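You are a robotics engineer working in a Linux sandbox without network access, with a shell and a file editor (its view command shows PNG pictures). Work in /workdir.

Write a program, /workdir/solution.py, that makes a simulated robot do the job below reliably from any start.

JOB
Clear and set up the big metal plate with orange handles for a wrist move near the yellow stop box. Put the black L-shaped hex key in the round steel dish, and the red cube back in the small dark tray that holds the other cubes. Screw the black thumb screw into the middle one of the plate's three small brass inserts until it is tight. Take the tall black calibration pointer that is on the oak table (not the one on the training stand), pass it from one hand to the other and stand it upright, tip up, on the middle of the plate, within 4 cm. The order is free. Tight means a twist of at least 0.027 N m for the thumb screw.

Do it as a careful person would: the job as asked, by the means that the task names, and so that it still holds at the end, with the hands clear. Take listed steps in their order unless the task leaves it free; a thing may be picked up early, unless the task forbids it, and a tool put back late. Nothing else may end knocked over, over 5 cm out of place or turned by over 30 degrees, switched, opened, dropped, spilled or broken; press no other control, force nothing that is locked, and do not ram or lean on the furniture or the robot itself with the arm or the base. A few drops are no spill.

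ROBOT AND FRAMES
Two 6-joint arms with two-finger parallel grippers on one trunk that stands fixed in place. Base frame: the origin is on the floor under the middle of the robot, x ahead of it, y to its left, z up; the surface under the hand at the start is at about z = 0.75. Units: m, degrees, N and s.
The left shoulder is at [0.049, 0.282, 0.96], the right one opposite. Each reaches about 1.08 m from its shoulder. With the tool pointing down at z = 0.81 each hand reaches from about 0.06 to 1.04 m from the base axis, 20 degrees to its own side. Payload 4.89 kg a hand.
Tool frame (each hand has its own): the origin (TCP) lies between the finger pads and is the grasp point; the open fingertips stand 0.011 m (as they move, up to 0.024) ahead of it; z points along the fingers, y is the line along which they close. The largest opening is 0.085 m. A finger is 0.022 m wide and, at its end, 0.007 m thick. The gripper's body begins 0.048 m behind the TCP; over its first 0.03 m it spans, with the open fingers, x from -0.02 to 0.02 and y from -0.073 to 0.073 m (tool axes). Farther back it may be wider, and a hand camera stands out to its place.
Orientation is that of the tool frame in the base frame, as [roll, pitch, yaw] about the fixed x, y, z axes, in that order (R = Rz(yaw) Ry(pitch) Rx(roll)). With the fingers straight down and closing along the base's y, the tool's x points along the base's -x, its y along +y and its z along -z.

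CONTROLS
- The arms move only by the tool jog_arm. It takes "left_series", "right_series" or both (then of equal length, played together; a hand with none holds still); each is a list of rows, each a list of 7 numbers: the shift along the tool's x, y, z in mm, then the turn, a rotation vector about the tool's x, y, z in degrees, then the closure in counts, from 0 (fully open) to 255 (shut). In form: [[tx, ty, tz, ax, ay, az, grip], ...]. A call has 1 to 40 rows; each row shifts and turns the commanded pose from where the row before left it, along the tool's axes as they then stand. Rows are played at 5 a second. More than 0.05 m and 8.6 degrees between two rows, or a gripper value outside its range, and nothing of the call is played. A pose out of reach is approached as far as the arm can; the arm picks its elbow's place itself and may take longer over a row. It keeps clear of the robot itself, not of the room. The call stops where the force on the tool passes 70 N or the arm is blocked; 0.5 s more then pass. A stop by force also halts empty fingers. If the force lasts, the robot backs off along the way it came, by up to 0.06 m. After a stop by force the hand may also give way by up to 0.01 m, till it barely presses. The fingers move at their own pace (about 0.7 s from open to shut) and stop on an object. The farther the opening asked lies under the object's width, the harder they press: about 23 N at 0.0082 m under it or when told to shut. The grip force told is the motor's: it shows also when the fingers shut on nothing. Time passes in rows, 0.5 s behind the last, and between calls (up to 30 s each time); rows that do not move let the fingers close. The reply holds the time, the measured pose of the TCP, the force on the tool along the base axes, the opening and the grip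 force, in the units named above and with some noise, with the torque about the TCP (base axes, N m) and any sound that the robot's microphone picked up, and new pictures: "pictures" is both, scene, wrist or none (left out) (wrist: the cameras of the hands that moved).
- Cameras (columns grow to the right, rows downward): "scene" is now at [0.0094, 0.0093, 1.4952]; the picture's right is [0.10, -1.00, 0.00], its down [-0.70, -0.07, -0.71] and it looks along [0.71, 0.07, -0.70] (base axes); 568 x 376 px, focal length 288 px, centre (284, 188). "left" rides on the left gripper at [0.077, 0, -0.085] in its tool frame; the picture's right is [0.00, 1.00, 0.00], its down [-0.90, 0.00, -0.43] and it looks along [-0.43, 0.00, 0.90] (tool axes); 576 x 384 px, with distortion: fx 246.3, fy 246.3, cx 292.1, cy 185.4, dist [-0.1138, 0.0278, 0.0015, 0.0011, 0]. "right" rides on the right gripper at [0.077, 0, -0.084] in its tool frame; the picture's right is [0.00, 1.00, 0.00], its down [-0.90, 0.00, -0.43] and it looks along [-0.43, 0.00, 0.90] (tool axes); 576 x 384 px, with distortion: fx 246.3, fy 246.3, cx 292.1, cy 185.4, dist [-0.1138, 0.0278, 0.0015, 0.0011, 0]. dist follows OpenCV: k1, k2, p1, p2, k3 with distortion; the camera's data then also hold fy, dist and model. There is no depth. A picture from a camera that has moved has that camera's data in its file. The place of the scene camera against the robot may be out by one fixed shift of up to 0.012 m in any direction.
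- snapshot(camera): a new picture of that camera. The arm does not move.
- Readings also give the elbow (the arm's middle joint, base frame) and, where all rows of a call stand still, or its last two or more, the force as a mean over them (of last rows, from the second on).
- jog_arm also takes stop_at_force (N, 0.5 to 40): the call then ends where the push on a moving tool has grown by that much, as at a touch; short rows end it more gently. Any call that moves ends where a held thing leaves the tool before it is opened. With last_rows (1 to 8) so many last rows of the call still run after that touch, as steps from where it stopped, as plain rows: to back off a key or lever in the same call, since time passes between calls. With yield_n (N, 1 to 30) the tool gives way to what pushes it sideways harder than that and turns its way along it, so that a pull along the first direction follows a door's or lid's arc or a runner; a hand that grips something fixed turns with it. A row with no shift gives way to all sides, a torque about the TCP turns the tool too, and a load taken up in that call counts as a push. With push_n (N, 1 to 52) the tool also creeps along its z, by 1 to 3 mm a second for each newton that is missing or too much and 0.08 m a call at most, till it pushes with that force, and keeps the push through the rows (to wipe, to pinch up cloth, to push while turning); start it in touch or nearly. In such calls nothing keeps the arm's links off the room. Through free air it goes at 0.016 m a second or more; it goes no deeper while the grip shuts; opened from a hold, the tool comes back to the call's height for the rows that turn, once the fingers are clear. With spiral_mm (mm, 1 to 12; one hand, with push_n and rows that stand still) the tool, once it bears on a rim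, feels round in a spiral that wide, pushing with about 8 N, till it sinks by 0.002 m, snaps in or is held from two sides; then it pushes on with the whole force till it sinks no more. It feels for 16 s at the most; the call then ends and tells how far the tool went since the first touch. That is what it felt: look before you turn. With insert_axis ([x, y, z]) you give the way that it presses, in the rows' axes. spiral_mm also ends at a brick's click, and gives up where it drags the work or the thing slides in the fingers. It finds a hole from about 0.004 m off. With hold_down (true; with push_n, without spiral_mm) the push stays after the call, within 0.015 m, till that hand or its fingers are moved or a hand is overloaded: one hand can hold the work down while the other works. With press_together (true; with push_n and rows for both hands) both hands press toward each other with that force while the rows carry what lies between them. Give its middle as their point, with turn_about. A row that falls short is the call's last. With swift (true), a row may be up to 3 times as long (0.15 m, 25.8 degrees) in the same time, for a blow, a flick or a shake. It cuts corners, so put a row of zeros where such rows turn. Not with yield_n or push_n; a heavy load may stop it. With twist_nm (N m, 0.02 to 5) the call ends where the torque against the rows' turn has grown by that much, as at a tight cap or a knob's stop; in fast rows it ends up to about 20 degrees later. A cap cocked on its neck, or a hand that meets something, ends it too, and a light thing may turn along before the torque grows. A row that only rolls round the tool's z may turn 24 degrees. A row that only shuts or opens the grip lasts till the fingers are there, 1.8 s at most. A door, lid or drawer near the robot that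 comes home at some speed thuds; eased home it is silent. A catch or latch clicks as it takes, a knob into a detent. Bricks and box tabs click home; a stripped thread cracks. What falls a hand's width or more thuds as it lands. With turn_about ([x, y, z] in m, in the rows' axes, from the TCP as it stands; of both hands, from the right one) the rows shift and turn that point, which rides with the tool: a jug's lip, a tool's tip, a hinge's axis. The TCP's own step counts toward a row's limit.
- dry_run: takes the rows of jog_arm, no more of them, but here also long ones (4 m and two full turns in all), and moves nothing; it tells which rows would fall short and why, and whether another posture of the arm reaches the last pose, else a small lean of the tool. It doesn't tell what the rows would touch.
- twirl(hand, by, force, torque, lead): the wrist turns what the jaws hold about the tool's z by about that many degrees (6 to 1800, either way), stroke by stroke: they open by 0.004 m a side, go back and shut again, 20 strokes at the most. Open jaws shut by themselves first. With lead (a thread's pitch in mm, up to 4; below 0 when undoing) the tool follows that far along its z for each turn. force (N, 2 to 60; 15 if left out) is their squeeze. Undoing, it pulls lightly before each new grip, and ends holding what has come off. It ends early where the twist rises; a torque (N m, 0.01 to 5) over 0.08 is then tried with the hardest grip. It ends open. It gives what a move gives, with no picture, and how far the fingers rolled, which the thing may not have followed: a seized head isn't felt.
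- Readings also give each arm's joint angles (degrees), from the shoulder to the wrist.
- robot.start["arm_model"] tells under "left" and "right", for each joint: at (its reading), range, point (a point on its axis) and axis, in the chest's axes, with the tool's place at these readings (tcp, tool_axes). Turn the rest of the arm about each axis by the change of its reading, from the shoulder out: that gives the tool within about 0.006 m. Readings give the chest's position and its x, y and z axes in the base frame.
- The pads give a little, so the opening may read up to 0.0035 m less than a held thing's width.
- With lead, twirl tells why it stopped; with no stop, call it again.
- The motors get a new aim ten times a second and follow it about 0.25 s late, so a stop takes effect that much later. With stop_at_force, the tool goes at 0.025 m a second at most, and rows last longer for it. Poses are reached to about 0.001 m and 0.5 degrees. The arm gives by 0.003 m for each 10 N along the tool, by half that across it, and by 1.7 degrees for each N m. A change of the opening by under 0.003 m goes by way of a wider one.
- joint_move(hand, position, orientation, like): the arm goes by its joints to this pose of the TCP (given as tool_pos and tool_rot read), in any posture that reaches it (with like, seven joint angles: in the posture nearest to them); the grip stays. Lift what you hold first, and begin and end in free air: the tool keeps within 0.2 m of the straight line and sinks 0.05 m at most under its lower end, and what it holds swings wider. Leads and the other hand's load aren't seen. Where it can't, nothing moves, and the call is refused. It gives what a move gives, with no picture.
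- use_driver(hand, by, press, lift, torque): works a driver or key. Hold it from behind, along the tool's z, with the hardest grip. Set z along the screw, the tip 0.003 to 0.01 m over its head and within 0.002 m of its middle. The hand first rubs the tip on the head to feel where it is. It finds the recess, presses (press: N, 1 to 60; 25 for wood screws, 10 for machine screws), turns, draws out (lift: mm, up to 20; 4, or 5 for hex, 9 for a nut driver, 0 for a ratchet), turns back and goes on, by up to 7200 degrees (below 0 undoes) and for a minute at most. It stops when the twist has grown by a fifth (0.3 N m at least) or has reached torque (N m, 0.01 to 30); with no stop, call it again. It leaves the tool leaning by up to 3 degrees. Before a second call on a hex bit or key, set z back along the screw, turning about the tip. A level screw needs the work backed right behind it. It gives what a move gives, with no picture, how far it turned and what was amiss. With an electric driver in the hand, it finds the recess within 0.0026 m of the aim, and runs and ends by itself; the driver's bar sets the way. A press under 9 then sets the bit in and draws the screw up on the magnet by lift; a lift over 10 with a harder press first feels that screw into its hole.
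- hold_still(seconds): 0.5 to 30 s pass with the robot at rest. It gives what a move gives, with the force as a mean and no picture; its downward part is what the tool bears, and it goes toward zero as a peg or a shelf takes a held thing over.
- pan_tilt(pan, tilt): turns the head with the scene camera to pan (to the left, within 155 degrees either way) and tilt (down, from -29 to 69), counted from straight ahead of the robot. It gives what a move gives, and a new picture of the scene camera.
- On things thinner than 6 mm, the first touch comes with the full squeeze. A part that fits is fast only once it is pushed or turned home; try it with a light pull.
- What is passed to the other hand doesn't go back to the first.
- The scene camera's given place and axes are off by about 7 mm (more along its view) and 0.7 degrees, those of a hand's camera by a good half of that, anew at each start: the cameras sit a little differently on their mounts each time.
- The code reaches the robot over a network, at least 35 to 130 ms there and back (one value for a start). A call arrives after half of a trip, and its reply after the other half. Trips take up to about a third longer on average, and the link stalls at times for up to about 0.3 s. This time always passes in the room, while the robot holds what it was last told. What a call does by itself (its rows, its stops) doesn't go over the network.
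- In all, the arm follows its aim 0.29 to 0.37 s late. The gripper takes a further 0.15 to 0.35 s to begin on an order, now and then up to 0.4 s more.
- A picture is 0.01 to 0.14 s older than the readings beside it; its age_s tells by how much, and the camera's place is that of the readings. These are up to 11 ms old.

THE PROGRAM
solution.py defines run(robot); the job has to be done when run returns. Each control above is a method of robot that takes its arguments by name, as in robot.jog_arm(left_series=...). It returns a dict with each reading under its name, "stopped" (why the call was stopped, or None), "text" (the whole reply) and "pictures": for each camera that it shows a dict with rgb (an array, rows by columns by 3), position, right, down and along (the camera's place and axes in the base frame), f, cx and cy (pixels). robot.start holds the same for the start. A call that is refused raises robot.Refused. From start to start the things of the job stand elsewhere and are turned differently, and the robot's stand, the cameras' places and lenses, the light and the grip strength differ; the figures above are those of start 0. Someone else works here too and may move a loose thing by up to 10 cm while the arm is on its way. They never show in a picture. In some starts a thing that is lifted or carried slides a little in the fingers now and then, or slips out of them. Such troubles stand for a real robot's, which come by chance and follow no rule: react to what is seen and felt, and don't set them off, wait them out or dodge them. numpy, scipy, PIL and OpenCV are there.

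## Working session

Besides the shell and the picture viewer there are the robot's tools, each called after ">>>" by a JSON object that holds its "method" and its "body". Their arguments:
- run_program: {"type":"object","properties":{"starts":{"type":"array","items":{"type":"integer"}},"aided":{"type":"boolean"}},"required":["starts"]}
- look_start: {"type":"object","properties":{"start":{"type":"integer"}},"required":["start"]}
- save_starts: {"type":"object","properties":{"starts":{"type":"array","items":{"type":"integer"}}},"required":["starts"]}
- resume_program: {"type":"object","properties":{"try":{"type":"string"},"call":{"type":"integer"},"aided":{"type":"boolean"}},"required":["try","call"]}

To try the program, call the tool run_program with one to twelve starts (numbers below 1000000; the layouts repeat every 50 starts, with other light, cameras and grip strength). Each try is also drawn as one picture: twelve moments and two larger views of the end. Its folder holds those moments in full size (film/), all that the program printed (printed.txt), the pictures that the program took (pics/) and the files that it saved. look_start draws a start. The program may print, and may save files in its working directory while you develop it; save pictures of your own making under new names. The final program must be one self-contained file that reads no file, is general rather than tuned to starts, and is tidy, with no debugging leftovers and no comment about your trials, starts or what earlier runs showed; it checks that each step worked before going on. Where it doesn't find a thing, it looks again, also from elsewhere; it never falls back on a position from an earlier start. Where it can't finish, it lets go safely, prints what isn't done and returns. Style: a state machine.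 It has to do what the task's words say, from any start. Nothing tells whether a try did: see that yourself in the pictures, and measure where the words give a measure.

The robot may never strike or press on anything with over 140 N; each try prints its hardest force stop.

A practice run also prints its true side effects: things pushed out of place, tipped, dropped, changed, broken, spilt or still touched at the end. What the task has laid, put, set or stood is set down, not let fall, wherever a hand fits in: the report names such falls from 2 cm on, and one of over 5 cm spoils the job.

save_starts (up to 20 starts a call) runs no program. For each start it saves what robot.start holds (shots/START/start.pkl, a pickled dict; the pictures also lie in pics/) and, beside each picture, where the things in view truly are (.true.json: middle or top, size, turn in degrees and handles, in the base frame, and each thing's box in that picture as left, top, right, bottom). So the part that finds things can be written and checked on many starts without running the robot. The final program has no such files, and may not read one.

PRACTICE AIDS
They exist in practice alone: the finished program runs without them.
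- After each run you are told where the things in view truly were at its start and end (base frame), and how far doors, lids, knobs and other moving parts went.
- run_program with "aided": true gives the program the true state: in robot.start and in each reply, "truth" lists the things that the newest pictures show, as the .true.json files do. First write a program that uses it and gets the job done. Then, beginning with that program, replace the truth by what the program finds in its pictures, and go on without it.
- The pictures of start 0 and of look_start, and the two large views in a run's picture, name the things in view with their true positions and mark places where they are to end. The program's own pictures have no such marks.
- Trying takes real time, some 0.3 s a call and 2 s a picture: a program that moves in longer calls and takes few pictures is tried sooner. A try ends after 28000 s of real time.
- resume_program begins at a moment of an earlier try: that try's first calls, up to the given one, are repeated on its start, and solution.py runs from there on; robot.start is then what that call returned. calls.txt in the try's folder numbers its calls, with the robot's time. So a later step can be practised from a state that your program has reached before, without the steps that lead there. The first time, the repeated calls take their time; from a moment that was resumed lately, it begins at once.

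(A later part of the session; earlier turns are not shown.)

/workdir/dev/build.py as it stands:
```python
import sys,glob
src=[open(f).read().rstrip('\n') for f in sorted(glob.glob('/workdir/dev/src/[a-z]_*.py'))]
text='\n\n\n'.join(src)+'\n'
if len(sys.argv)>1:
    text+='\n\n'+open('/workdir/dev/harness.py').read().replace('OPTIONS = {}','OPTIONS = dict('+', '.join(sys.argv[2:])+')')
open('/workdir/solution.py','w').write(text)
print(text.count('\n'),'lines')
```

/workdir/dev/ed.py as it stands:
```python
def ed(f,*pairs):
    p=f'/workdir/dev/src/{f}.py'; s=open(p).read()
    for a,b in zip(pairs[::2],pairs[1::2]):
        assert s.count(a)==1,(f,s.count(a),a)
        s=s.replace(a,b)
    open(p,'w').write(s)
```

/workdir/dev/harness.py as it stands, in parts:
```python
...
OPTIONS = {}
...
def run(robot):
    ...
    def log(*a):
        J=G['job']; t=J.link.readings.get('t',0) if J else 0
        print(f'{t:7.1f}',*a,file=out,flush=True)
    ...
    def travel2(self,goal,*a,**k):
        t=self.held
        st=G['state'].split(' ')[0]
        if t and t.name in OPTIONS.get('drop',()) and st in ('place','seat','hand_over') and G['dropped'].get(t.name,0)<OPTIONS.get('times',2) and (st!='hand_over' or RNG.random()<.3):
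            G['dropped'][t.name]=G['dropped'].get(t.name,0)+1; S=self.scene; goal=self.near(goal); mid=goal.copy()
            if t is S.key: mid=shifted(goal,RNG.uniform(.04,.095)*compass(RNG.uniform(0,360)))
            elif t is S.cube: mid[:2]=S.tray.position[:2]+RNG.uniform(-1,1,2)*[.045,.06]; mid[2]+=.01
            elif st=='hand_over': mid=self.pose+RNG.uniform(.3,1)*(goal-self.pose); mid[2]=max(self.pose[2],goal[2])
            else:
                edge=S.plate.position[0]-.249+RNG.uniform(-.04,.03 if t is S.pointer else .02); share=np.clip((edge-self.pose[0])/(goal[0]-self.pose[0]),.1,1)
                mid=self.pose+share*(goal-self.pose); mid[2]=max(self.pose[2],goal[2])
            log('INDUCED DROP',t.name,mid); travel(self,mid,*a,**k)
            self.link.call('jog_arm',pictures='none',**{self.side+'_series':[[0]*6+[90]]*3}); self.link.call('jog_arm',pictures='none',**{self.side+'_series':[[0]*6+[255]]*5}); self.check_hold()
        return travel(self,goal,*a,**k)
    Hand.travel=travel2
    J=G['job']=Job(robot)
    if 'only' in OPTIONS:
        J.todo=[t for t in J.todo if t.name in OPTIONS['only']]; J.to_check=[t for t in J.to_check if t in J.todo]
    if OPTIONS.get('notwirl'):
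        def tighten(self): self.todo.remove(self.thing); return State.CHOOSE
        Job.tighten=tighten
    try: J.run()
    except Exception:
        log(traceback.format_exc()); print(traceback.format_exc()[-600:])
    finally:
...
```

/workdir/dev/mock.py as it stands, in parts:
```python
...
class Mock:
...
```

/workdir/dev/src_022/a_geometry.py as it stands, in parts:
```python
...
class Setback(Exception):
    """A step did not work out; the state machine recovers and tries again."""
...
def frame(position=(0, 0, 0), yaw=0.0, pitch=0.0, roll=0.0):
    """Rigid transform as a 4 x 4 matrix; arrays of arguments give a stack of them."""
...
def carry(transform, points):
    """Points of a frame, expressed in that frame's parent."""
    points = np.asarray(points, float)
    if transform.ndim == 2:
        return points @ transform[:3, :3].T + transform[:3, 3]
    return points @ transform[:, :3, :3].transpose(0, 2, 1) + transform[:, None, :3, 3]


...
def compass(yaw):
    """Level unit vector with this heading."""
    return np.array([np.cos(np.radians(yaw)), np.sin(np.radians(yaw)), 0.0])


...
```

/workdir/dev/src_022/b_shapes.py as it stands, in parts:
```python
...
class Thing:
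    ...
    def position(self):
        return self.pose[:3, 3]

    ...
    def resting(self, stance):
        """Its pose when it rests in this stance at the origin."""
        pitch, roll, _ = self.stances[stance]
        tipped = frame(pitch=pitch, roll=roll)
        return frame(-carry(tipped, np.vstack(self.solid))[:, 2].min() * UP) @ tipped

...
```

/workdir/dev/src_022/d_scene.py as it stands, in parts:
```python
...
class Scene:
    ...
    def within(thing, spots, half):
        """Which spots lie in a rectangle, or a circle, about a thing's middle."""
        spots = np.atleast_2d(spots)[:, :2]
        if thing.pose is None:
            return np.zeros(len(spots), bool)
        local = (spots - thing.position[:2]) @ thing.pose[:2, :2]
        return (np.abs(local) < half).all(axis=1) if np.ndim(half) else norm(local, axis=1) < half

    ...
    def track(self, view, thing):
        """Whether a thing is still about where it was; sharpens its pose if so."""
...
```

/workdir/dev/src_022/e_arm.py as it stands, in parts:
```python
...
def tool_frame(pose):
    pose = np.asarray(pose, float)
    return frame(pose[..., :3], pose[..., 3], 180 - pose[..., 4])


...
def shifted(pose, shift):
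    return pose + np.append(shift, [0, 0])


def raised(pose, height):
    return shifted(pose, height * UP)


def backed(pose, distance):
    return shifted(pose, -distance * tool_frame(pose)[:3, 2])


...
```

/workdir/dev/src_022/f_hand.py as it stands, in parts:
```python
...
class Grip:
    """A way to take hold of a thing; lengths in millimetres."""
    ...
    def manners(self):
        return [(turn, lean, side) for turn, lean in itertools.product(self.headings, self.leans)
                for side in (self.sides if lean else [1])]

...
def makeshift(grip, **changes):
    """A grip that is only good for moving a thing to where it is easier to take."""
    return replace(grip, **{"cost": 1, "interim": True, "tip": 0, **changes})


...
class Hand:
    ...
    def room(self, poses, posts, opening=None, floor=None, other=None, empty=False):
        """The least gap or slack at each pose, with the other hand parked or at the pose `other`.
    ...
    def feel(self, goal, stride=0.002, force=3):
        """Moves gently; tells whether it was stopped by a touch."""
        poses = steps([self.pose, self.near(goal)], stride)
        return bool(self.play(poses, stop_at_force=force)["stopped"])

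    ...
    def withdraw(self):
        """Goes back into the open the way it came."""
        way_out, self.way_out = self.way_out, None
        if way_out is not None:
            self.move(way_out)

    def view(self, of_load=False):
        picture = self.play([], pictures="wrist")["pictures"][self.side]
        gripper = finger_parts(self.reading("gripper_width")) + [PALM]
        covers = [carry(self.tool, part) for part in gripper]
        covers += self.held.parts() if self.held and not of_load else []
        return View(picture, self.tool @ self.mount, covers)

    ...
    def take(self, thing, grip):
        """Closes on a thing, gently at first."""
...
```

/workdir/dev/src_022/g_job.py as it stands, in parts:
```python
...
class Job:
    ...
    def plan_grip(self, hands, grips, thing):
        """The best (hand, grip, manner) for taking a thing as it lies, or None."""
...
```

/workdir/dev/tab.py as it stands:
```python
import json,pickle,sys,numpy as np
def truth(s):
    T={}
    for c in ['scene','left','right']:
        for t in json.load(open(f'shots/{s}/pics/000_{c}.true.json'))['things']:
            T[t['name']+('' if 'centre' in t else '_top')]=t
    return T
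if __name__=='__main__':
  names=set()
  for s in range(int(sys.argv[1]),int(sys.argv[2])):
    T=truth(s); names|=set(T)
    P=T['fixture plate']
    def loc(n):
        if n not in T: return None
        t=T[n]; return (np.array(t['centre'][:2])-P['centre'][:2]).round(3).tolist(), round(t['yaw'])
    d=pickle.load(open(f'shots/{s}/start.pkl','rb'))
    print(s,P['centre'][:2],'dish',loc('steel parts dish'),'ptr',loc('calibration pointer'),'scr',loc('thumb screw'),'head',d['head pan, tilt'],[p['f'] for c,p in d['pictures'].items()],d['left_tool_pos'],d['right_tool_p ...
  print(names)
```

View /workdir/dev/m.png

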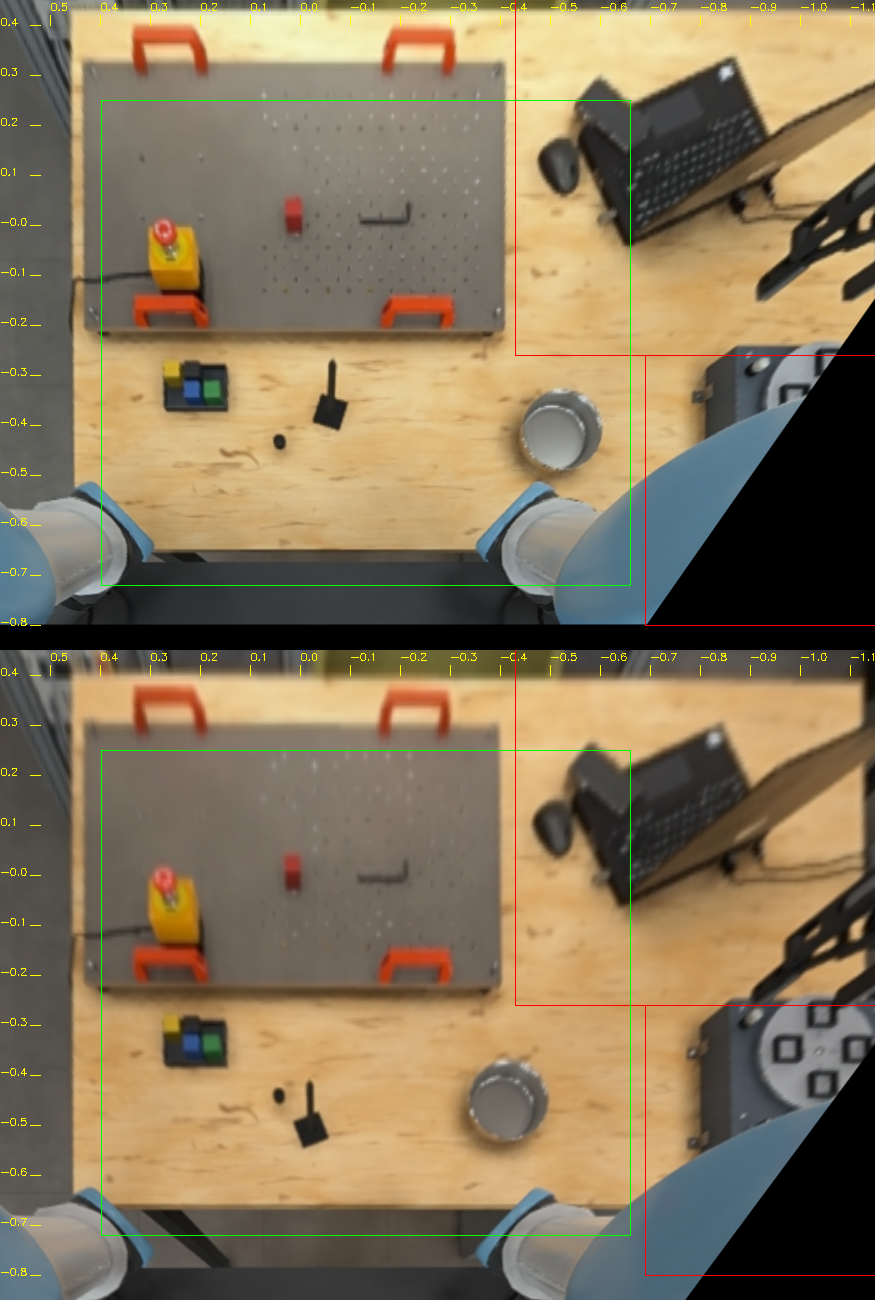

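```bash
cd /workdir/dev && cat cover2.py; sed -n 1,200p mock.py | cut -c1-220; cat ed.py
```

```text
"""keys lying on the table round the dish"""
from mock import *
M=Mock(int(sys.argv[1]),0,0,0); J=Job(M); S=J.scene; rng=np.random.default_rng(1)
for a,b in zip(S.things,M.W.things): a.pose=b.pose
t=J.thing=S.key; R=collections.Counter(); bad=[]
while sum(R.values())<60:
    p=S.dish.position+rng.uniform(.076,.11)*compass(rng.uniform(0,360)); t.pose=frame(p,rng.uniform(0,360))@t.resting('upright'); pts=carry(t.pose,np.array([[x,0,0] for x in range(-56,37,6)]+[[36,33,0]])/1000)
    r=norm((pts-S.dish.position)[:,:2],axis=1)
    if r.min()<.05 or r.min()>.085 or S.within(S.plate,pts,PLATE_HALF).any(): continue
    plan=J.plan_grip(J.hands,GRIPS[t.name,'upright'],t); R[plan and (plan[1].point[0],plan[2][1])]+=1
    if not plan: bad.append((int(1000*r[0]),int(1000*r[:-1].min()),int(1000*r[-2])))
print(dict(R),bad)
import pickle,json,sys,time,glob,collections
exec('\n'.join(open(f).read() for f in sorted(glob.glob('/workdir/dev/src/[a-z]_*.py'))))
from tab import truth
import os; os.chdir('/workdir')
np.set_printoptions(precision=3,suppress=True,linewidth=170)
NAMES={'plate':'fixture plate','dish':'steel parts dish','tray':'cube tray','hex key':'hex key','red cube':'red practice cube','thumb screw':'thumb screw','pointer':'calibration pointer'}
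class Mock:
    class Refused(Exception): pass
    def __init__(s,n,seed,move,drop):
        s.start=pickle.load(open(f'shots/{n}/start.pkl','rb')); s.W=W=Scene(); T=truth(n); s.rng=np.random.default_rng(seed); s.move,s.drop=move,drop
        P=np.array([*T['fixture plate']['centre'][:2],.75]); W.plate.pose=frame(P)
        def put(t,xy,yaw): t.pose=frame(W.ground(np.array(xy))[0],yaw)@t.resting('upright')
        put(W.key,P[:2]+[-.052,-.16],-90); put(W.cube,P[:2]+[-.057,0],0); put(W.screw,P[:2]+[-.457,.03],0)
        put(W.pointer,T.get('calibration pointer',{'centre':P+[-.53,-.22,0]})['centre'][:2],20); put(W.tray,P[:2]+[-.345,.195],0); put(W.dish,T.get('steel parts dish',{'centre':P+[-.43,-.33,0]})['centre'][:2],0)
        s.T={h:frame(s.start[h+'_tool_pos'],*s.start[h+'_tool_rot'][::-1]) for h in('left','right')}; s.w={h:.085 for h in s.T}; s.held={h:None for h in s.T}; s.t=0; s.calls=s.pics=0; s.turns=0; s.log=[]
    def reply(s,stopped=None,pics=()):
        r={'stopped':stopped,'pictures':{p:s.start['pictures'][p] for p in pics}}; s.calls+=1; s.pics+=len(pics); s.t+=0.6
        for h,T in s.T.items():
            r[h+'_tool_pos']=T[:3,3].copy(); r[h+'_tool_rot']=Rotation.from_matrix(T[:3,:3]).as_euler('xyz',degrees=True); r[h+'_gripper_width']=s.w[h]
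        return r
    def scatter(s,t,radius,stance,turn):
        for _ in range(200):
            p=s.W.ground(t.position+s.rng.uniform(0.3,1)*radius*compass(s.rng.uniform(0,360)))[0]
            pose=frame(p,s.rng.uniform(0,360) if turn else heading(t.pose[:,0]))@t.resting(stance); pts=carry(pose,np.vstack(t.solid)); posts=s.W.posts([t])
            if gaps(pts,posts[posts[:,-1]>p[2]+.002]).min()>0.008 and np.ptp(s.W.ground(pts)[:,2])==0 and s.W.in_work_area(pts).all(): t.pose,t.stance=pose,stance; return
            radius*=1.01
    def rest(s,t):
        up=t.pose[2,:3]; t.stance=max(t.stances,key=lambda k:t.resting(k)[2,:3]@up)
        if t is s.W.screw and abs(up[2])<.8: t.stance='lying' if up[2]<.25 else 'leaning'; t.pose=frame(s.W.ground(t.position)[0],heading(t.pose[:,2]))@t.resting(t.stance)
    def jog_arm(s,pictures=None,stop_at_force=None,twist_nm=None,left_series=None,right_series=None,**kw):
        h='left' if left_series else 'right'; rows=left_series or right_series; assert 1<=len(rows)<=40
        if stop_at_force==4 and len(rows)>6 and max(norm(r[:3]) for r in rows)>15: s.log.append('TIGHT')
        if twist_nm: return s.reply('twist')
        for r in rows:
            assert norm(r[:3])<=50 and norm(r[3:6])<=8.6,r
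            D=np.eye(4); D[:3,3]=np.array(r[:3])/1000; D[:3,:3]=Rotation.from_rotvec(r[3:6],degrees=True).as_matrix(); old=s.T[h]; s.T[h]=T=old@D; s.t+=.2; s.trail.append(T[:3,3].copy())
            w=.085*(1-r[6]/255); H=s.held[h]
            if H and w>H[2]+.002:
                s.held[h]=None; s.rest(H[0]); H=None
            if not H:
                for t,wd in ((s.W.key,.0055),(s.W.cube,.03),(s.W.screw,.0234),(s.W.pointer,.0144),(s.W.pointer,.006)):
                    pts=np.vstack([np.linspace(p[:len(p)//2].mean(0),p[len(p)//2:].mean(0),25) for p in (t.seen if t is not s.W.pointer else [t.seen[1][:40]])]); q=carry(inverse(T)@t.pose,pts if wd!=.006 else np.array([[
                    if w<wd<=s.w[h] and ((abs(q[:,0])<.016)&(abs(q[:,1])<.008)&(q[:,2]<.0305)&(q[:,2]>-.02)).any(): H=s.held[h]=(t,inverse(T)@t.pose,wd)
            s.w[h]=max(w,H[2]) if H else w
            if H and H[0] is s.W.screw and s.turns and stop_at_force and T[2,3]>old[2,3]: s.T[h]=old; return s.reply('force')
            pts=np.vstack(H[0].solid)@H[1][:3,:3].T+H[1][:3,3] if H else np.vstack(finger_parts(s.w[h])); pts=carry(T,pts)
            depth=(s.W.ground(pts)[:,2]-pts[:,2]).max()
            if s.turns and s.w[h]<.01 and norm((T[:3,3]-s.W.insert)[:2])<.01: depth+=.022
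            if stop_at_force and depth>0 and T[2,3]<old[2,3]:
                T[2,3]+=depth
                if H: H[0].pose=T@H[1]
                return s.reply('force')
            if depth>.002 and not(H and H[0] is s.W.key and 0): s.log.append(f'GROUND {depth:.3f}')
            if H: H[0].pose=T@H[1]
            if H and not s.held['left' if h=='right' else 'right'] and norm(r[:3])>8 and s.rng.random()<s.drop:
                s.held[h]=None; s.w[h]=0; s.scatter(H[0],.08,s.rng.choice(list(H[0].stances)),True); s.log.append(f'drop {H[0].name} {H[0].stance} {H[0].position}'); return s.reply('left the tool')
        r=s.reply(pics=[h] if pictures=='wrist' else [])
        if len(rows)==4 and s.held[h] and s.held[h][0] is s.W.screw and norm(rows[0][:3])<3.1: r[h+'_tool_pos'][:2]=s.spot
        elif 'push_n' in kw: s.spot=s.T[h][:2,3].copy()
        return r
    def pan_tilt(s,**k): return s.reply(pics=['scene'])
    def hold_still(s,seconds): s.t+=seconds; return s.reply()
    def twirl(s,**k): s.turns+=1; s.t+=60; return s.reply('twist' if s.turns>3 else None)
def trial(n,seed=0,move=0,drop=0,verbose=False):
    M=Mock(n,seed,move,drop); true={t.name:t for t in M.W.things}
    if move:
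        for t in (M.W.key,M.W.cube,M.W.screw,M.W.pointer): M.scatter(t,.1,'upright',seed%2)
    def spot(self,view,t,near,radius):
        if norm((true[t.name].position-near)[:2])>radius: return False
        t.pose,t.stance=true[t.name].pose.copy(),true[t.name].stance; return True
    Hand.inspect=lambda self:True; Scene.spot=spot; Scene.track=lambda self,view,t: spot(self,view,t,t.position,.01)
    globals()['View']=lambda *a:type('V',(),{'pose':np.eye(4),'stand_at':lambda *a:0})(); globals()['colourfulness']=lambda v,top:0.0 if carry(inverse(true['tray'].pose),top)[:2]@[1,-1]<-.05 else .6
    def cal(self):
        for hand in self.hands:
            k=0
            for yaw,lean,d in INSERT_VIEWS:
                pose=aimed(self.scene.insert,yaw*hand.arm.sign,lean,[0.01,0,d])
                if hand.room([pose],self.scene.posts())[0]>=.005: hand.travel(pose); k+=1
            if k<5: M.log.append(f'cal {hand.side} {k}')
    Lookout.calibrate=cal
    J=Job(M); globals()['print']=lambda *a:M.log.append(' '.join(map(str,a)))
    take=Hand.take; let=Hand.let_go; ri=J.run_in
    def ri2(over):
        M.trail=[]; r=ri(over); z=[p[2]-over[2] for p in M.trail if norm((p-over[:3])[:2])<.09]; M.log.append(f'[in {1000*max(z):.0f} {heading(J.hand.way_out-over):.0f}/{norm((J.hand.way_out-over)[:2]):.2f}]'); return r
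    J.run_in=ri2; M.trail=[]
    def tk(self,t,g): M.log.append(f'{self.side[0]}:{t.name[-5:]} {self.pose[3]:.0f}/{self.pose[4]:.0f}'+('*' if g.cost>.5 else '')); return take(self,t,g)
    def lg(self,*a): M.log.append(f'>{self.pose[3]:.0f}/{self.pose[4]:.0f}'); return let(self,*a)
    Hand.take,Hand.let_go=tk,lg; t0=time.time()
    try: J.run()
    finally: Hand.take,Hand.let_go=take,let; del globals()['print']; print(n,seed,f't={M.t:.0f} calls={M.calls} pics={M.pics} cpu={time.time()-t0:.0f}',' | '.join(M.log))
if __name__=='__main__':
    a=sys.argv
    for n in range(int(a[1]),int(a[2])): trial(n%20,n,int(a[3]),float(a[4]))
def ed(f,*pairs):
    p=f'/workdir/dev/src/{f}.py'; s=open(p).read()
    for a,b in zip(pairs[::2],pairs[1::2]):
        assert s.count(a)==1,(f,s.count(a),a)
        s=s.replace(a,b)
    open(p,'w').write(s)
```

```bash
cd /workdir/dev && python3 - <<'EOF'
from ed import ed
ed('d_scene',
'''WORK_AREA = np.array([[-0.72, -0.66], [0.249, 0.398]])   # the plate and the table before it
BESIDE_WORK_AREA = [box((-260, 500), (-1400, -430), (0, 240)),
                    box((-800, -260), (-1400, -690), (0, 200))]
''',
'''WORK_AREA = np.array([[-0.72, -0.66], [0.249, 0.398]])   # the plate and the table before it
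BESIDE_WORK_AREA = [box((-50, 500), (-1400, -450), (0, 80)),      # mouse and phone
                    box((-170, 500), (-1400, -610), (0, 240)),    # laptop
                    box((-800, -170), (-1400, -690), (0, 200))]   # turntable
''',
"beside = (local[:, 0] > -PLATE_HALF[0]) & (local[:, 1] < -PLATE_HALF[1])",
"beside = (local[:, 0] > -0.1) & (local[:, 1] < -PLATE_HALF[1])")
ed('f_hand',
'''    interim: bool = False         # the thing has to be set down and taken anew
''',
'''    interim: bool = False         # the thing has to be set down and taken anew
    drags: bool = False           # shut fingertips press on the thing and draw it into the open
''',
'''KEY_GRIP = Grip(5.5,''',
'''def dragging(*point):
    """For a thin thing that lies too close to something for a finger to get between."""
    return Grip(0, dip=-7, reach=12, point=point, leans=(52, 62), sides=(-1,), spare=1,
                on_ground=True, drags=True, cost=6)


KEY_GRIP = Grip(5.5,''',
'''             makeshift(KEY_GRIP, point=(36, 22, 0), headings=(90, 270), leans=(0, 12, 25, 35))]
''',
'''             makeshift(KEY_GRIP, point=(36, 22, 0), headings=(90, 270), leans=(0, 12, 25, 35))]
KEY_DRAGS = [dragging(-51, 0, 0), dragging(-10, 0, 0), dragging(32, 3, 0), dragging(36, 28, 0)]
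''',
'''    ("hex key", "upright"): KEY_GRIPS,
    ("hex key", "flipped"): [replace(grip, becomes="flipped") for grip in KEY_GRIPS],
''',
'''    ("hex key", "upright"): KEY_GRIPS + KEY_DRAGS,
    ("hex key", "flipped"): [replace(grip, becomes="flipped") for grip in KEY_GRIPS] + KEY_DRAGS,
''')
ed('e_arm',
'''def aimed(point''',
'''def drawn_back(pose, distance):
    """Like `backed`, but without rising."""
    return shifted(pose, -distance * tool_frame(pose)[:3, 2] * [1, 1, 0])


def aimed(point''')
ed('g_job',
'''State = enum.Enum("State", "SURVEY CALIBRATE MAP CHOOSE FIND PICK HAND_OVER PLACE SEAT TIGHTEN "
                           "SET_ASIDE RECOVER FINISH DONE")''',
'''State = enum.Enum("State", "SURVEY CALIBRATE MAP CHOOSE FIND PICK DRAG HAND_OVER PLACE SEAT "
                           "TIGHTEN SET_ASIDE RECOVER FINISH DONE")''',
'''RUN_IN = 0.14           # from how far aside it comes in at that height
''',
'''RUN_IN = 0.14           # from how far aside it comes in at that height
DRAG = 0.06             # how far a thing is drawn out of a tight spot
''',
'''        hand = self.hand
        hand.take(self.thing, grip)
''',
'''        if grip.drags:
            return State.DRAG
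        hand = self.hand
        hand.take(self.thing, grip)
''',
'''    def hand_over(self):
''',
'''    def drag(self):
        """Draws the thing under the fingertips to where it can be taken."""
        hand = self.hand
        hand.feel(drawn_back(hand.pose, DRAG), stride=0.004, force=12)
        hand.way_out = backed(hand.pose, HOVER)
        hand.withdraw()
        return State.FIND

    def hand_over(self):
''',
'''            poses = [backed(pose, way) for way in (0, 0.025, 0.06, HOVER)] + [raised(pose, LIFT)]
''',
'''            poses = [backed(pose, way) for way in (0, 0.025, 0.06, HOVER)]
            poses.append(drawn_back(pose, DRAG) if grip.drags else raised(pose, LIFT))
''')
EOF
cat > cover3.py <<'EOF'
"""keys lying on the table at the plate's near edge"""
from mock import *
M=Mock(int(sys.argv[1]),0,0,0); J=Job(M); S=J.scene; rng=np.random.default_rng(1)
for a,b in zip(S.things,M.W.things): a.pose=b.pose
t=J.thing=S.key; R=collections.Counter(); bad=[]; t0=time.time()
while sum(R.values())<60:
    p=carry(S.plate.pose,[-.249+rng.uniform(-.05,.03),rng.uniform(-.42,-.05),0]); t.pose=frame(p,rng.uniform(0,360))@t.resting('upright'); pts=carry(t.pose,np.array([[x,0,0] for x in range(-56,37,6)]+[[36,33,0]])/1000)
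    out=S.plate.position[0]-.249-pts[:,0]
    if out.max()<.008 or out.min()>.01 or S.within(S.dish,pts,.075).any(): continue
    plan=J.plan_grip(J.hands,GRIPS[t.name,'upright'],t); R[plan and (plan[1].drags,plan[1].point[0])]+=1
    if not plan: bad.append((int(1000*out.max()),round(p[1]-S.plate.position[1],2)))
print(dict(R),bad,time.time()-t0)
EOF
for n in 9 11 3; do python3 cover3.py $n; done; python3 cover2.py 9
```

```text
{(False, -35): 14, (True, 36): 3, None: 8, (False, 0): 13, (False, 36): 12, (False, -51): 5, (True, 32): 3, (True, -51): 1, (False, 16): 1} [(16, np.float64(-0.27)), (10, np.float64(-0.23)), (12, np.float64(-0.36)), (8, np.float64(-0.11)), (14, np.float64(-0.27)), (12, np.float64(-0.26)), (8, np.float64(-0.15)), (14, np.float64(-0.22))] 30.60097861289978
{(False, -35): 14, (True, 36): 4, None: 8, (False, 0): 12, (False, 36): 11, (False, -51): 6, (True, 32): 2, (True, -51): 1, (False, 16): 2} [(16, np.float64(-0.27)), (10, np.float64(-0.23)), (12, np.float64(-0.36)), (8, np.float64(-0.11)), (14, np.float64(-0.27)), (12, np.float64(-0.26)), (8, np.float64(-0.15)), (14, np.float64(-0.22))] 31.137752294540405
{(False, -35): 14, (True, 36): 3, None: 8, (False, 0): 12, (False, 36): 12, (False, -51): 5, (True, 32): 3, (True, -51): 1, (False, 16): 2} [(16, np.float64(-0.27)), (10, np.float64(-0.23)), (12, np.float64(-0.36)), (8, np.float64(-0.11)), (14, np.float64(-0.27)), (12, np.float64(-0.26)), (8, np.float64(-0.15)), (14, np.float64(-0.22))] 30.715538501739502
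{(0, 25): 3, (0, 12): 6, (36, 12): 6, (-35, 0): 17, (-51, 52): 1, (-35, 25): 2, None: 2, (-51, 35): 2, (36, 0): 5, (32, 52): 2, (-35, 12): 10, (-51, 0): 1, (36, 25): 2, (-51, 20): 1} [(84, 75, 92), (93, 76, 84)]
```

```bash
cd /workdir/dev && cat > cover4.py <<'EOF'
from mock import *
M=Mock(9,0,0,0); J=Job(M); S=J.scene
for a,b in zip(S.things,M.W.things): a.pose=b.pose
t=J.thing=S.key; t.pose=frame([.6613,-.1211,.75],-116)@t.resting('upright')
print(carry(t.pose,np.array([[32,3,0],[28,0,0],[34,2,0]])/1000), S.plate.position, S.dish.position)
posts=S.posts([t])
for pt in ((32,3,0),(34,1,0),(28,0,0),(22,0,0)):
  for reach in (8,10,12):
    for leans in (52,62,68,72):
        g=replace(dragging(*pt),leans=(leans,),reach=reach); best=(-1,)
        for hand in J.hands:
            for m in g.manners():
                pose=g.pose(t,*m); r=hand.room([backed(pose,w) for w in (0,.025,.06,HOVER)]+[drawn_back(pose,DRAG)],posts,.001,t.position[2],empty=True)
                best=max(best,(r.min(),hand.side,m,r.round(3).tolist()))
        print(pt,reach,leans,best[1:])
EOF
python3 cover4.py
```

```text
[[ 0.65  -0.151  0.753]
 [ 0.649 -0.146  0.753]
 [ 0.648 -0.153  0.753]] [0.907 0.04  0.75 ] [ 0.491 -0.212  0.75 ]
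(32, 3, 0) 8 52 ('left', (100, 52, -1), [-0.005, 0.007, 0.02, 0.023, 0.001])
(32, 3, 0) 8 62 ('right', (40, 62, -1), [-0.005, 0.0, 0.001, 0.001, 0.0])
(32, 3, 0) 8 68 ('right', (40, 68, -1), [-0.017, -0.01, -0.008, -0.006, -0.008])
(32, 3, 0) 8 72 ('right', (40, 72, -1), [-0.032, -0.024, -0.013, -0.008, -0.013])
(32, 3, 0) 10 52 ('right', (80, 52, -1), [-0.007, 0.009, 0.031, 0.033, 0.016])
(32, 3, 0) 10 62 ('right', (40, 62, -1), [-0.006, -0.0, 0.001, 0.001, -0.0])
(32, 3, 0) 10 68 ('right', (40, 68, -1), [-0.017, -0.01, -0.008, -0.006, -0.008])
(32, 3, 0) 10 72 ('right', (40, 72, -1), [-0.033, -0.025, -0.014, -0.009, -0.014])
(32, 3, 0) 12 52 ('right', (60, 52, -1), [-0.008, 0.003, 0.018, 0.039, 0.017])
(32, 3, 0) 12 62 ('right', (40, 62, -1), [-0.006, -0.001, 0.001, 0.001, -0.001])
(32, 3, 0) 12 68 ('right', (40, 68, -1), [-0.018, -0.011, -0.008, -0.006, -0.008])
(32, 3, 0) 12 72 ('right', (40, 72, -1), [-0.034, -0.026, -0.014, -0.009, -0.014])
(34, 1, 0) 8 52 ('right', (60, 52, -1), [-0.004, 0.007, 0.023, 0.039, 0.022])
(34, 1, 0) 8 62 ('right', (40, 62, -1), [-0.004, 0.002, 0.001, 0.001, 0.001])
(34, 1, 0) 8 68 ('right', (40, 68, -1), [-0.016, -0.01, -0.008, -0.006, -0.008])
(34, 1, 0) 8 72 ('right', (40, 72, -1), [-0.032, -0.024, -0.013, -0.008, -0.013])
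(34, 1, 0) 10 52 ('right', (60, 52, -1), [-0.005, 0.006, 0.022, 0.039, 0.021])
(34, 1, 0) 10 62 ('right', (40, 62, -1), [-0.005, 0.002, 0.001, 0.001, 0.001])
(34, 1, 0) 10 68 ('right', (40, 68, -1), [-0.017, -0.01, -0.008, -0.006, -0.008])
(34, 1, 0) 10 72 ('right', (40, 72, -1), [-0.033, -0.025, -0.014, -0.009, -0.014])
(34, 1, 0) 12 52 ('right', (60, 52, -1), [-0.006, 0.006, 0.021, 0.039, 0.02])
(34, 1, 0) 12 62 ('right', (40, 62, -1), [-0.006, 0.002, 0.001, 0.001, 0.001])
(34, 1, 0) 12 68 ('right', (40, 68, -1), [-0.018, -0.011, -0.008, -0.006, -0.008])
(34, 1, 0) 12 72 ('right', (20, 72, -1), [-0.028, -0.027, -0.02, -0.032, -0.031])
(28, 0, 0) 8 52 ('right', (40, 52, -1), [-0.005, 0.0, 0.011, 0.016, 0.006])
(28, 0, 0) 8 62 ('right', (40, 62, -1), [-0.004, 0.001, 0.001, 0.001, 0.001])
(28, 0, 0) 8 68 ('right', (40, 68, -1), [-0.015, -0.009, -0.008, -0.005, -0.008])
(28, 0, 0) 8 72 ('right', (40, 72, -1), [-0.031, -0.023, -0.012, -0.008, -0.012])
(28, 0, 0) 10 52 ('right', (40, 52, -1), [-0.005, -0.0, 0.011, 0.016, 0.005])
(28, 0, 0) 10 62 ('right', (40, 62, -1), [-0.005, 0.001, 0.001, 0.001, 0.001])
(28, 0, 0) 10 68 ('right', (40, 68, -1), [-0.016, -0.009, -0.008, -0.005, -0.008])
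(28, 0, 0) 10 72 ('right', (40, 72, -1), [-0.031, -0.023, -0.013, -0.008, -0.013])
(28, 0, 0) 12 52 ('right', (40, 52, -1), [-0.006, -0.001, 0.011, 0.016, 0.005])
(28, 0, 0) 12 62 ('right', (40, 62, -1), [-0.005, 0.0, 0.001, 0.001, 0.0])
(28, 0, 0) 12 68 ('right', (40, 68, -1), [-0.016, -0.01, -0.008, -0.006, -0.008])
(28, 0, 0) 12 72 ('right', (40, 72, -1), [-0.032, -0.024, -0.013, -0.008, -0.013])
(22, 0, 0) 8 52 ('left', (100, 52, -1), [-0.007, 0.008, 0.019, 0.022, 0.004])
(22, 0, 0) 8 62 ('right', (80, 62, -1), [-0.007, 0.01, 0.006, -0.005, 0.004])
(22, 0, 0) 8 68 ('right', (40, 68, -1), [-0.014, -0.008, -0.008, -0.005, -0.008])
(22, 0, 0) 8 72 ('right', (40, 72, -1), [-0.03, -0.022, -0.012, -0.008, -0.012])
(22, 0, 0) 10 52 ('right', (40, 52, -1), [-0.008, -0.003, 0.013, 0.016, 0.003])
(22, 0, 0) 10 62 ('right', (40, 62, -1), [-0.007, -0.002, 0.001, 0.001, -0.001])
(22, 0, 0) 10 68 ('right', (40, 68, -1), [-0.015, -0.008, -0.008, -0.005, -0.008])
(22, 0, 0) 10 72 ('right', (40, 72, -1), [-0.03, -0.022, -0.012, -0.008, -0.012])
(22, 0, 0) 12 52 ('right', (40, 52, -1), [-0.008, -0.003, 0.011, 0.016, 0.002])
(22, 0, 0) 12 62 ('right', (40, 62, -1), [-0.008, -0.002, 0.001, 0.001, -0.001])
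(22, 0, 0) 12 68 ('right', (40, 68, -1), [-0.015, -0.009, -0.008, -0.005, -0.008])
(22, 0, 0) 12 72 ('right', (40, 72, -1), [-0.031, -0.023, -0.012, -0.008, -0.012])
```

```bash
cd /workdir/dev && python3 - <<'EOF'
from ed import ed
ed('f_hand',
'''    return Grip(0, dip=-7, reach=12, point=point, leans=(52, 62), sides=(-1,), spare=1,
                on_ground=True, drags=True, cost=6)
''',
'''    return Grip(0, dip=-3, reach=29, aside=11, point=point, leans=(8, 52), spare=1, on_ground=True,
                drags=True, cost=6)
''',
"dragging(32, 3, 0), dragging(36, 28, 0)", "dragging(33, 2, 0), dragging(36, 30, 0)",
"dragging(-51, 0, 0)", "dragging(-53, 0, 0)")
ed('e_arm',
'''    """Like `backed`, but without rising."""
    return shifted(pose, -distance * tool_frame(pose)[:3, 2] * [1, 1, 0])
''',
'''    """Shifted on the level, away from where the fingers lean."""
    return shifted(pose, -distance * np.sign(pose[4]) * compass(pose[3]))
''')
ed('g_job',
'''            if not self.scene.track(hand.view(), thing):
                raise Setback(f"the {thing.name} is no longer where it was")
''',
'''            if not grip.drags and not self.scene.track(hand.view(), thing):
                raise Setback(f"the {thing.name} is no longer where it was")
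''')
EOF
cat > cover4.py <<'EOF'
from mock import *
M=Mock(9,0,0,0); J=Job(M); S=J.scene
for a,b in zip(S.things,M.W.things): a.pose=b.pose
t=J.thing=S.key; t.pose=frame([.6613,-.1211,.75],-116)@t.resting('upright')
p=J.plan_grip(J.hands,GRIPS[t.name,'upright'],t); print(p and (p[0].side,p[1].point,p[2],p[1].pose(t,*p[2])))
t.pose=frame([.631,-.485,.75],-134)@t.resting('upright'); S.plate.pose=frame([.857,.04,.75]); S.dish.pose=frame([.412,-.461,.75])
p=J.plan_grip(J.hands,GRIPS[t.name,'upright'],t); print(p and (p[0].side,p[1].point,p[2],p[1].pose(t,*p[2])))
EOF
python3 cover4.py; python3 cover3.py 9;  python3 cover2.py 9
```

```text
('right', (33, 2, 0), (120, 8, 1), array([ 0.638, -0.152,  0.781,  4.   ,  8.   ]))
('right', (0, 0, 0), (180, 0, 1), array([ 0.631, -0.485,  0.774, 46.   ,  0.   ]))
{(False, -35): 14, (True, 36): 6, (False, 0): 13, (False, 36): 12, (False, -51): 5, (True, -53): 2, (True, 33): 5, None: 2, (False, 16): 1} [(14, np.float64(-0.27)), (14, np.float64(-0.22))] 54.025370359420776
{(0, 25): 3, (0, 12): 6, (36, 12): 6, (-35, 0): 17, (-53, 8): 2, (-35, 25): 2, (33, 8): 3, (-51, 35): 2, (36, 0): 5, (-35, 12): 10, (-51, 0): 1, (36, 25): 2, (-51, 20): 1} []
```

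```bash
cd /workdir/dev && python3 - <<'EOF'
s=open('harness.py').read()
s=s.replace("""            if t is S.key: mid=shifted(goal,RNG.uniform(.04,.095)*compass(RNG.uniform(0,360)))
""","""            if t is S.key and OPTIONS.get('edge'):
                mid=goal.copy(); mid[:2]=S.plate.position[:2]+[-.249+RNG.uniform(-.045,0),RNG.uniform(-.42,-.08)]; mid[2]=S.table+.108; mid[3]=self.pose[3]+RNG.uniform(-30,30); G['force']=OPTIONS.get('forcedrag') and RNG.random()<.5
            elif t is S.key: mid=shifted(goal,RNG.uniform(0,.06)*compass(RNG.uniform(0,360)))
""")
s=s.replace("""    J=G['job']=Job(robot)
""","""    pg=Job.plan_grip
    def pg2(self,hands,grips,thing):
        if G.get('force') and G['state'].startswith('pick') and thing.stance!='hooked': G['force']=False; grips=KEY_DRAGS
        r=pg(self,hands,grips,thing)
        if G['state'].startswith('pick'): log('  plan',r and (r[0].side,r[1].point,r[2],'DRAG'*r[1].drags))
        return r
    Job.plan_grip=pg2
    J=G['job']=Job(robot)
""")
open('harness.py','w').write(s)
EOF
cd .. && python3 dev/build.py dev "only=['hex key']" "drop=['hex key']" times=4 edge=1 forcedrag=1 seed=1; awk 'length>100' dev/src/*.py | head
```

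```text
1900 lines
```

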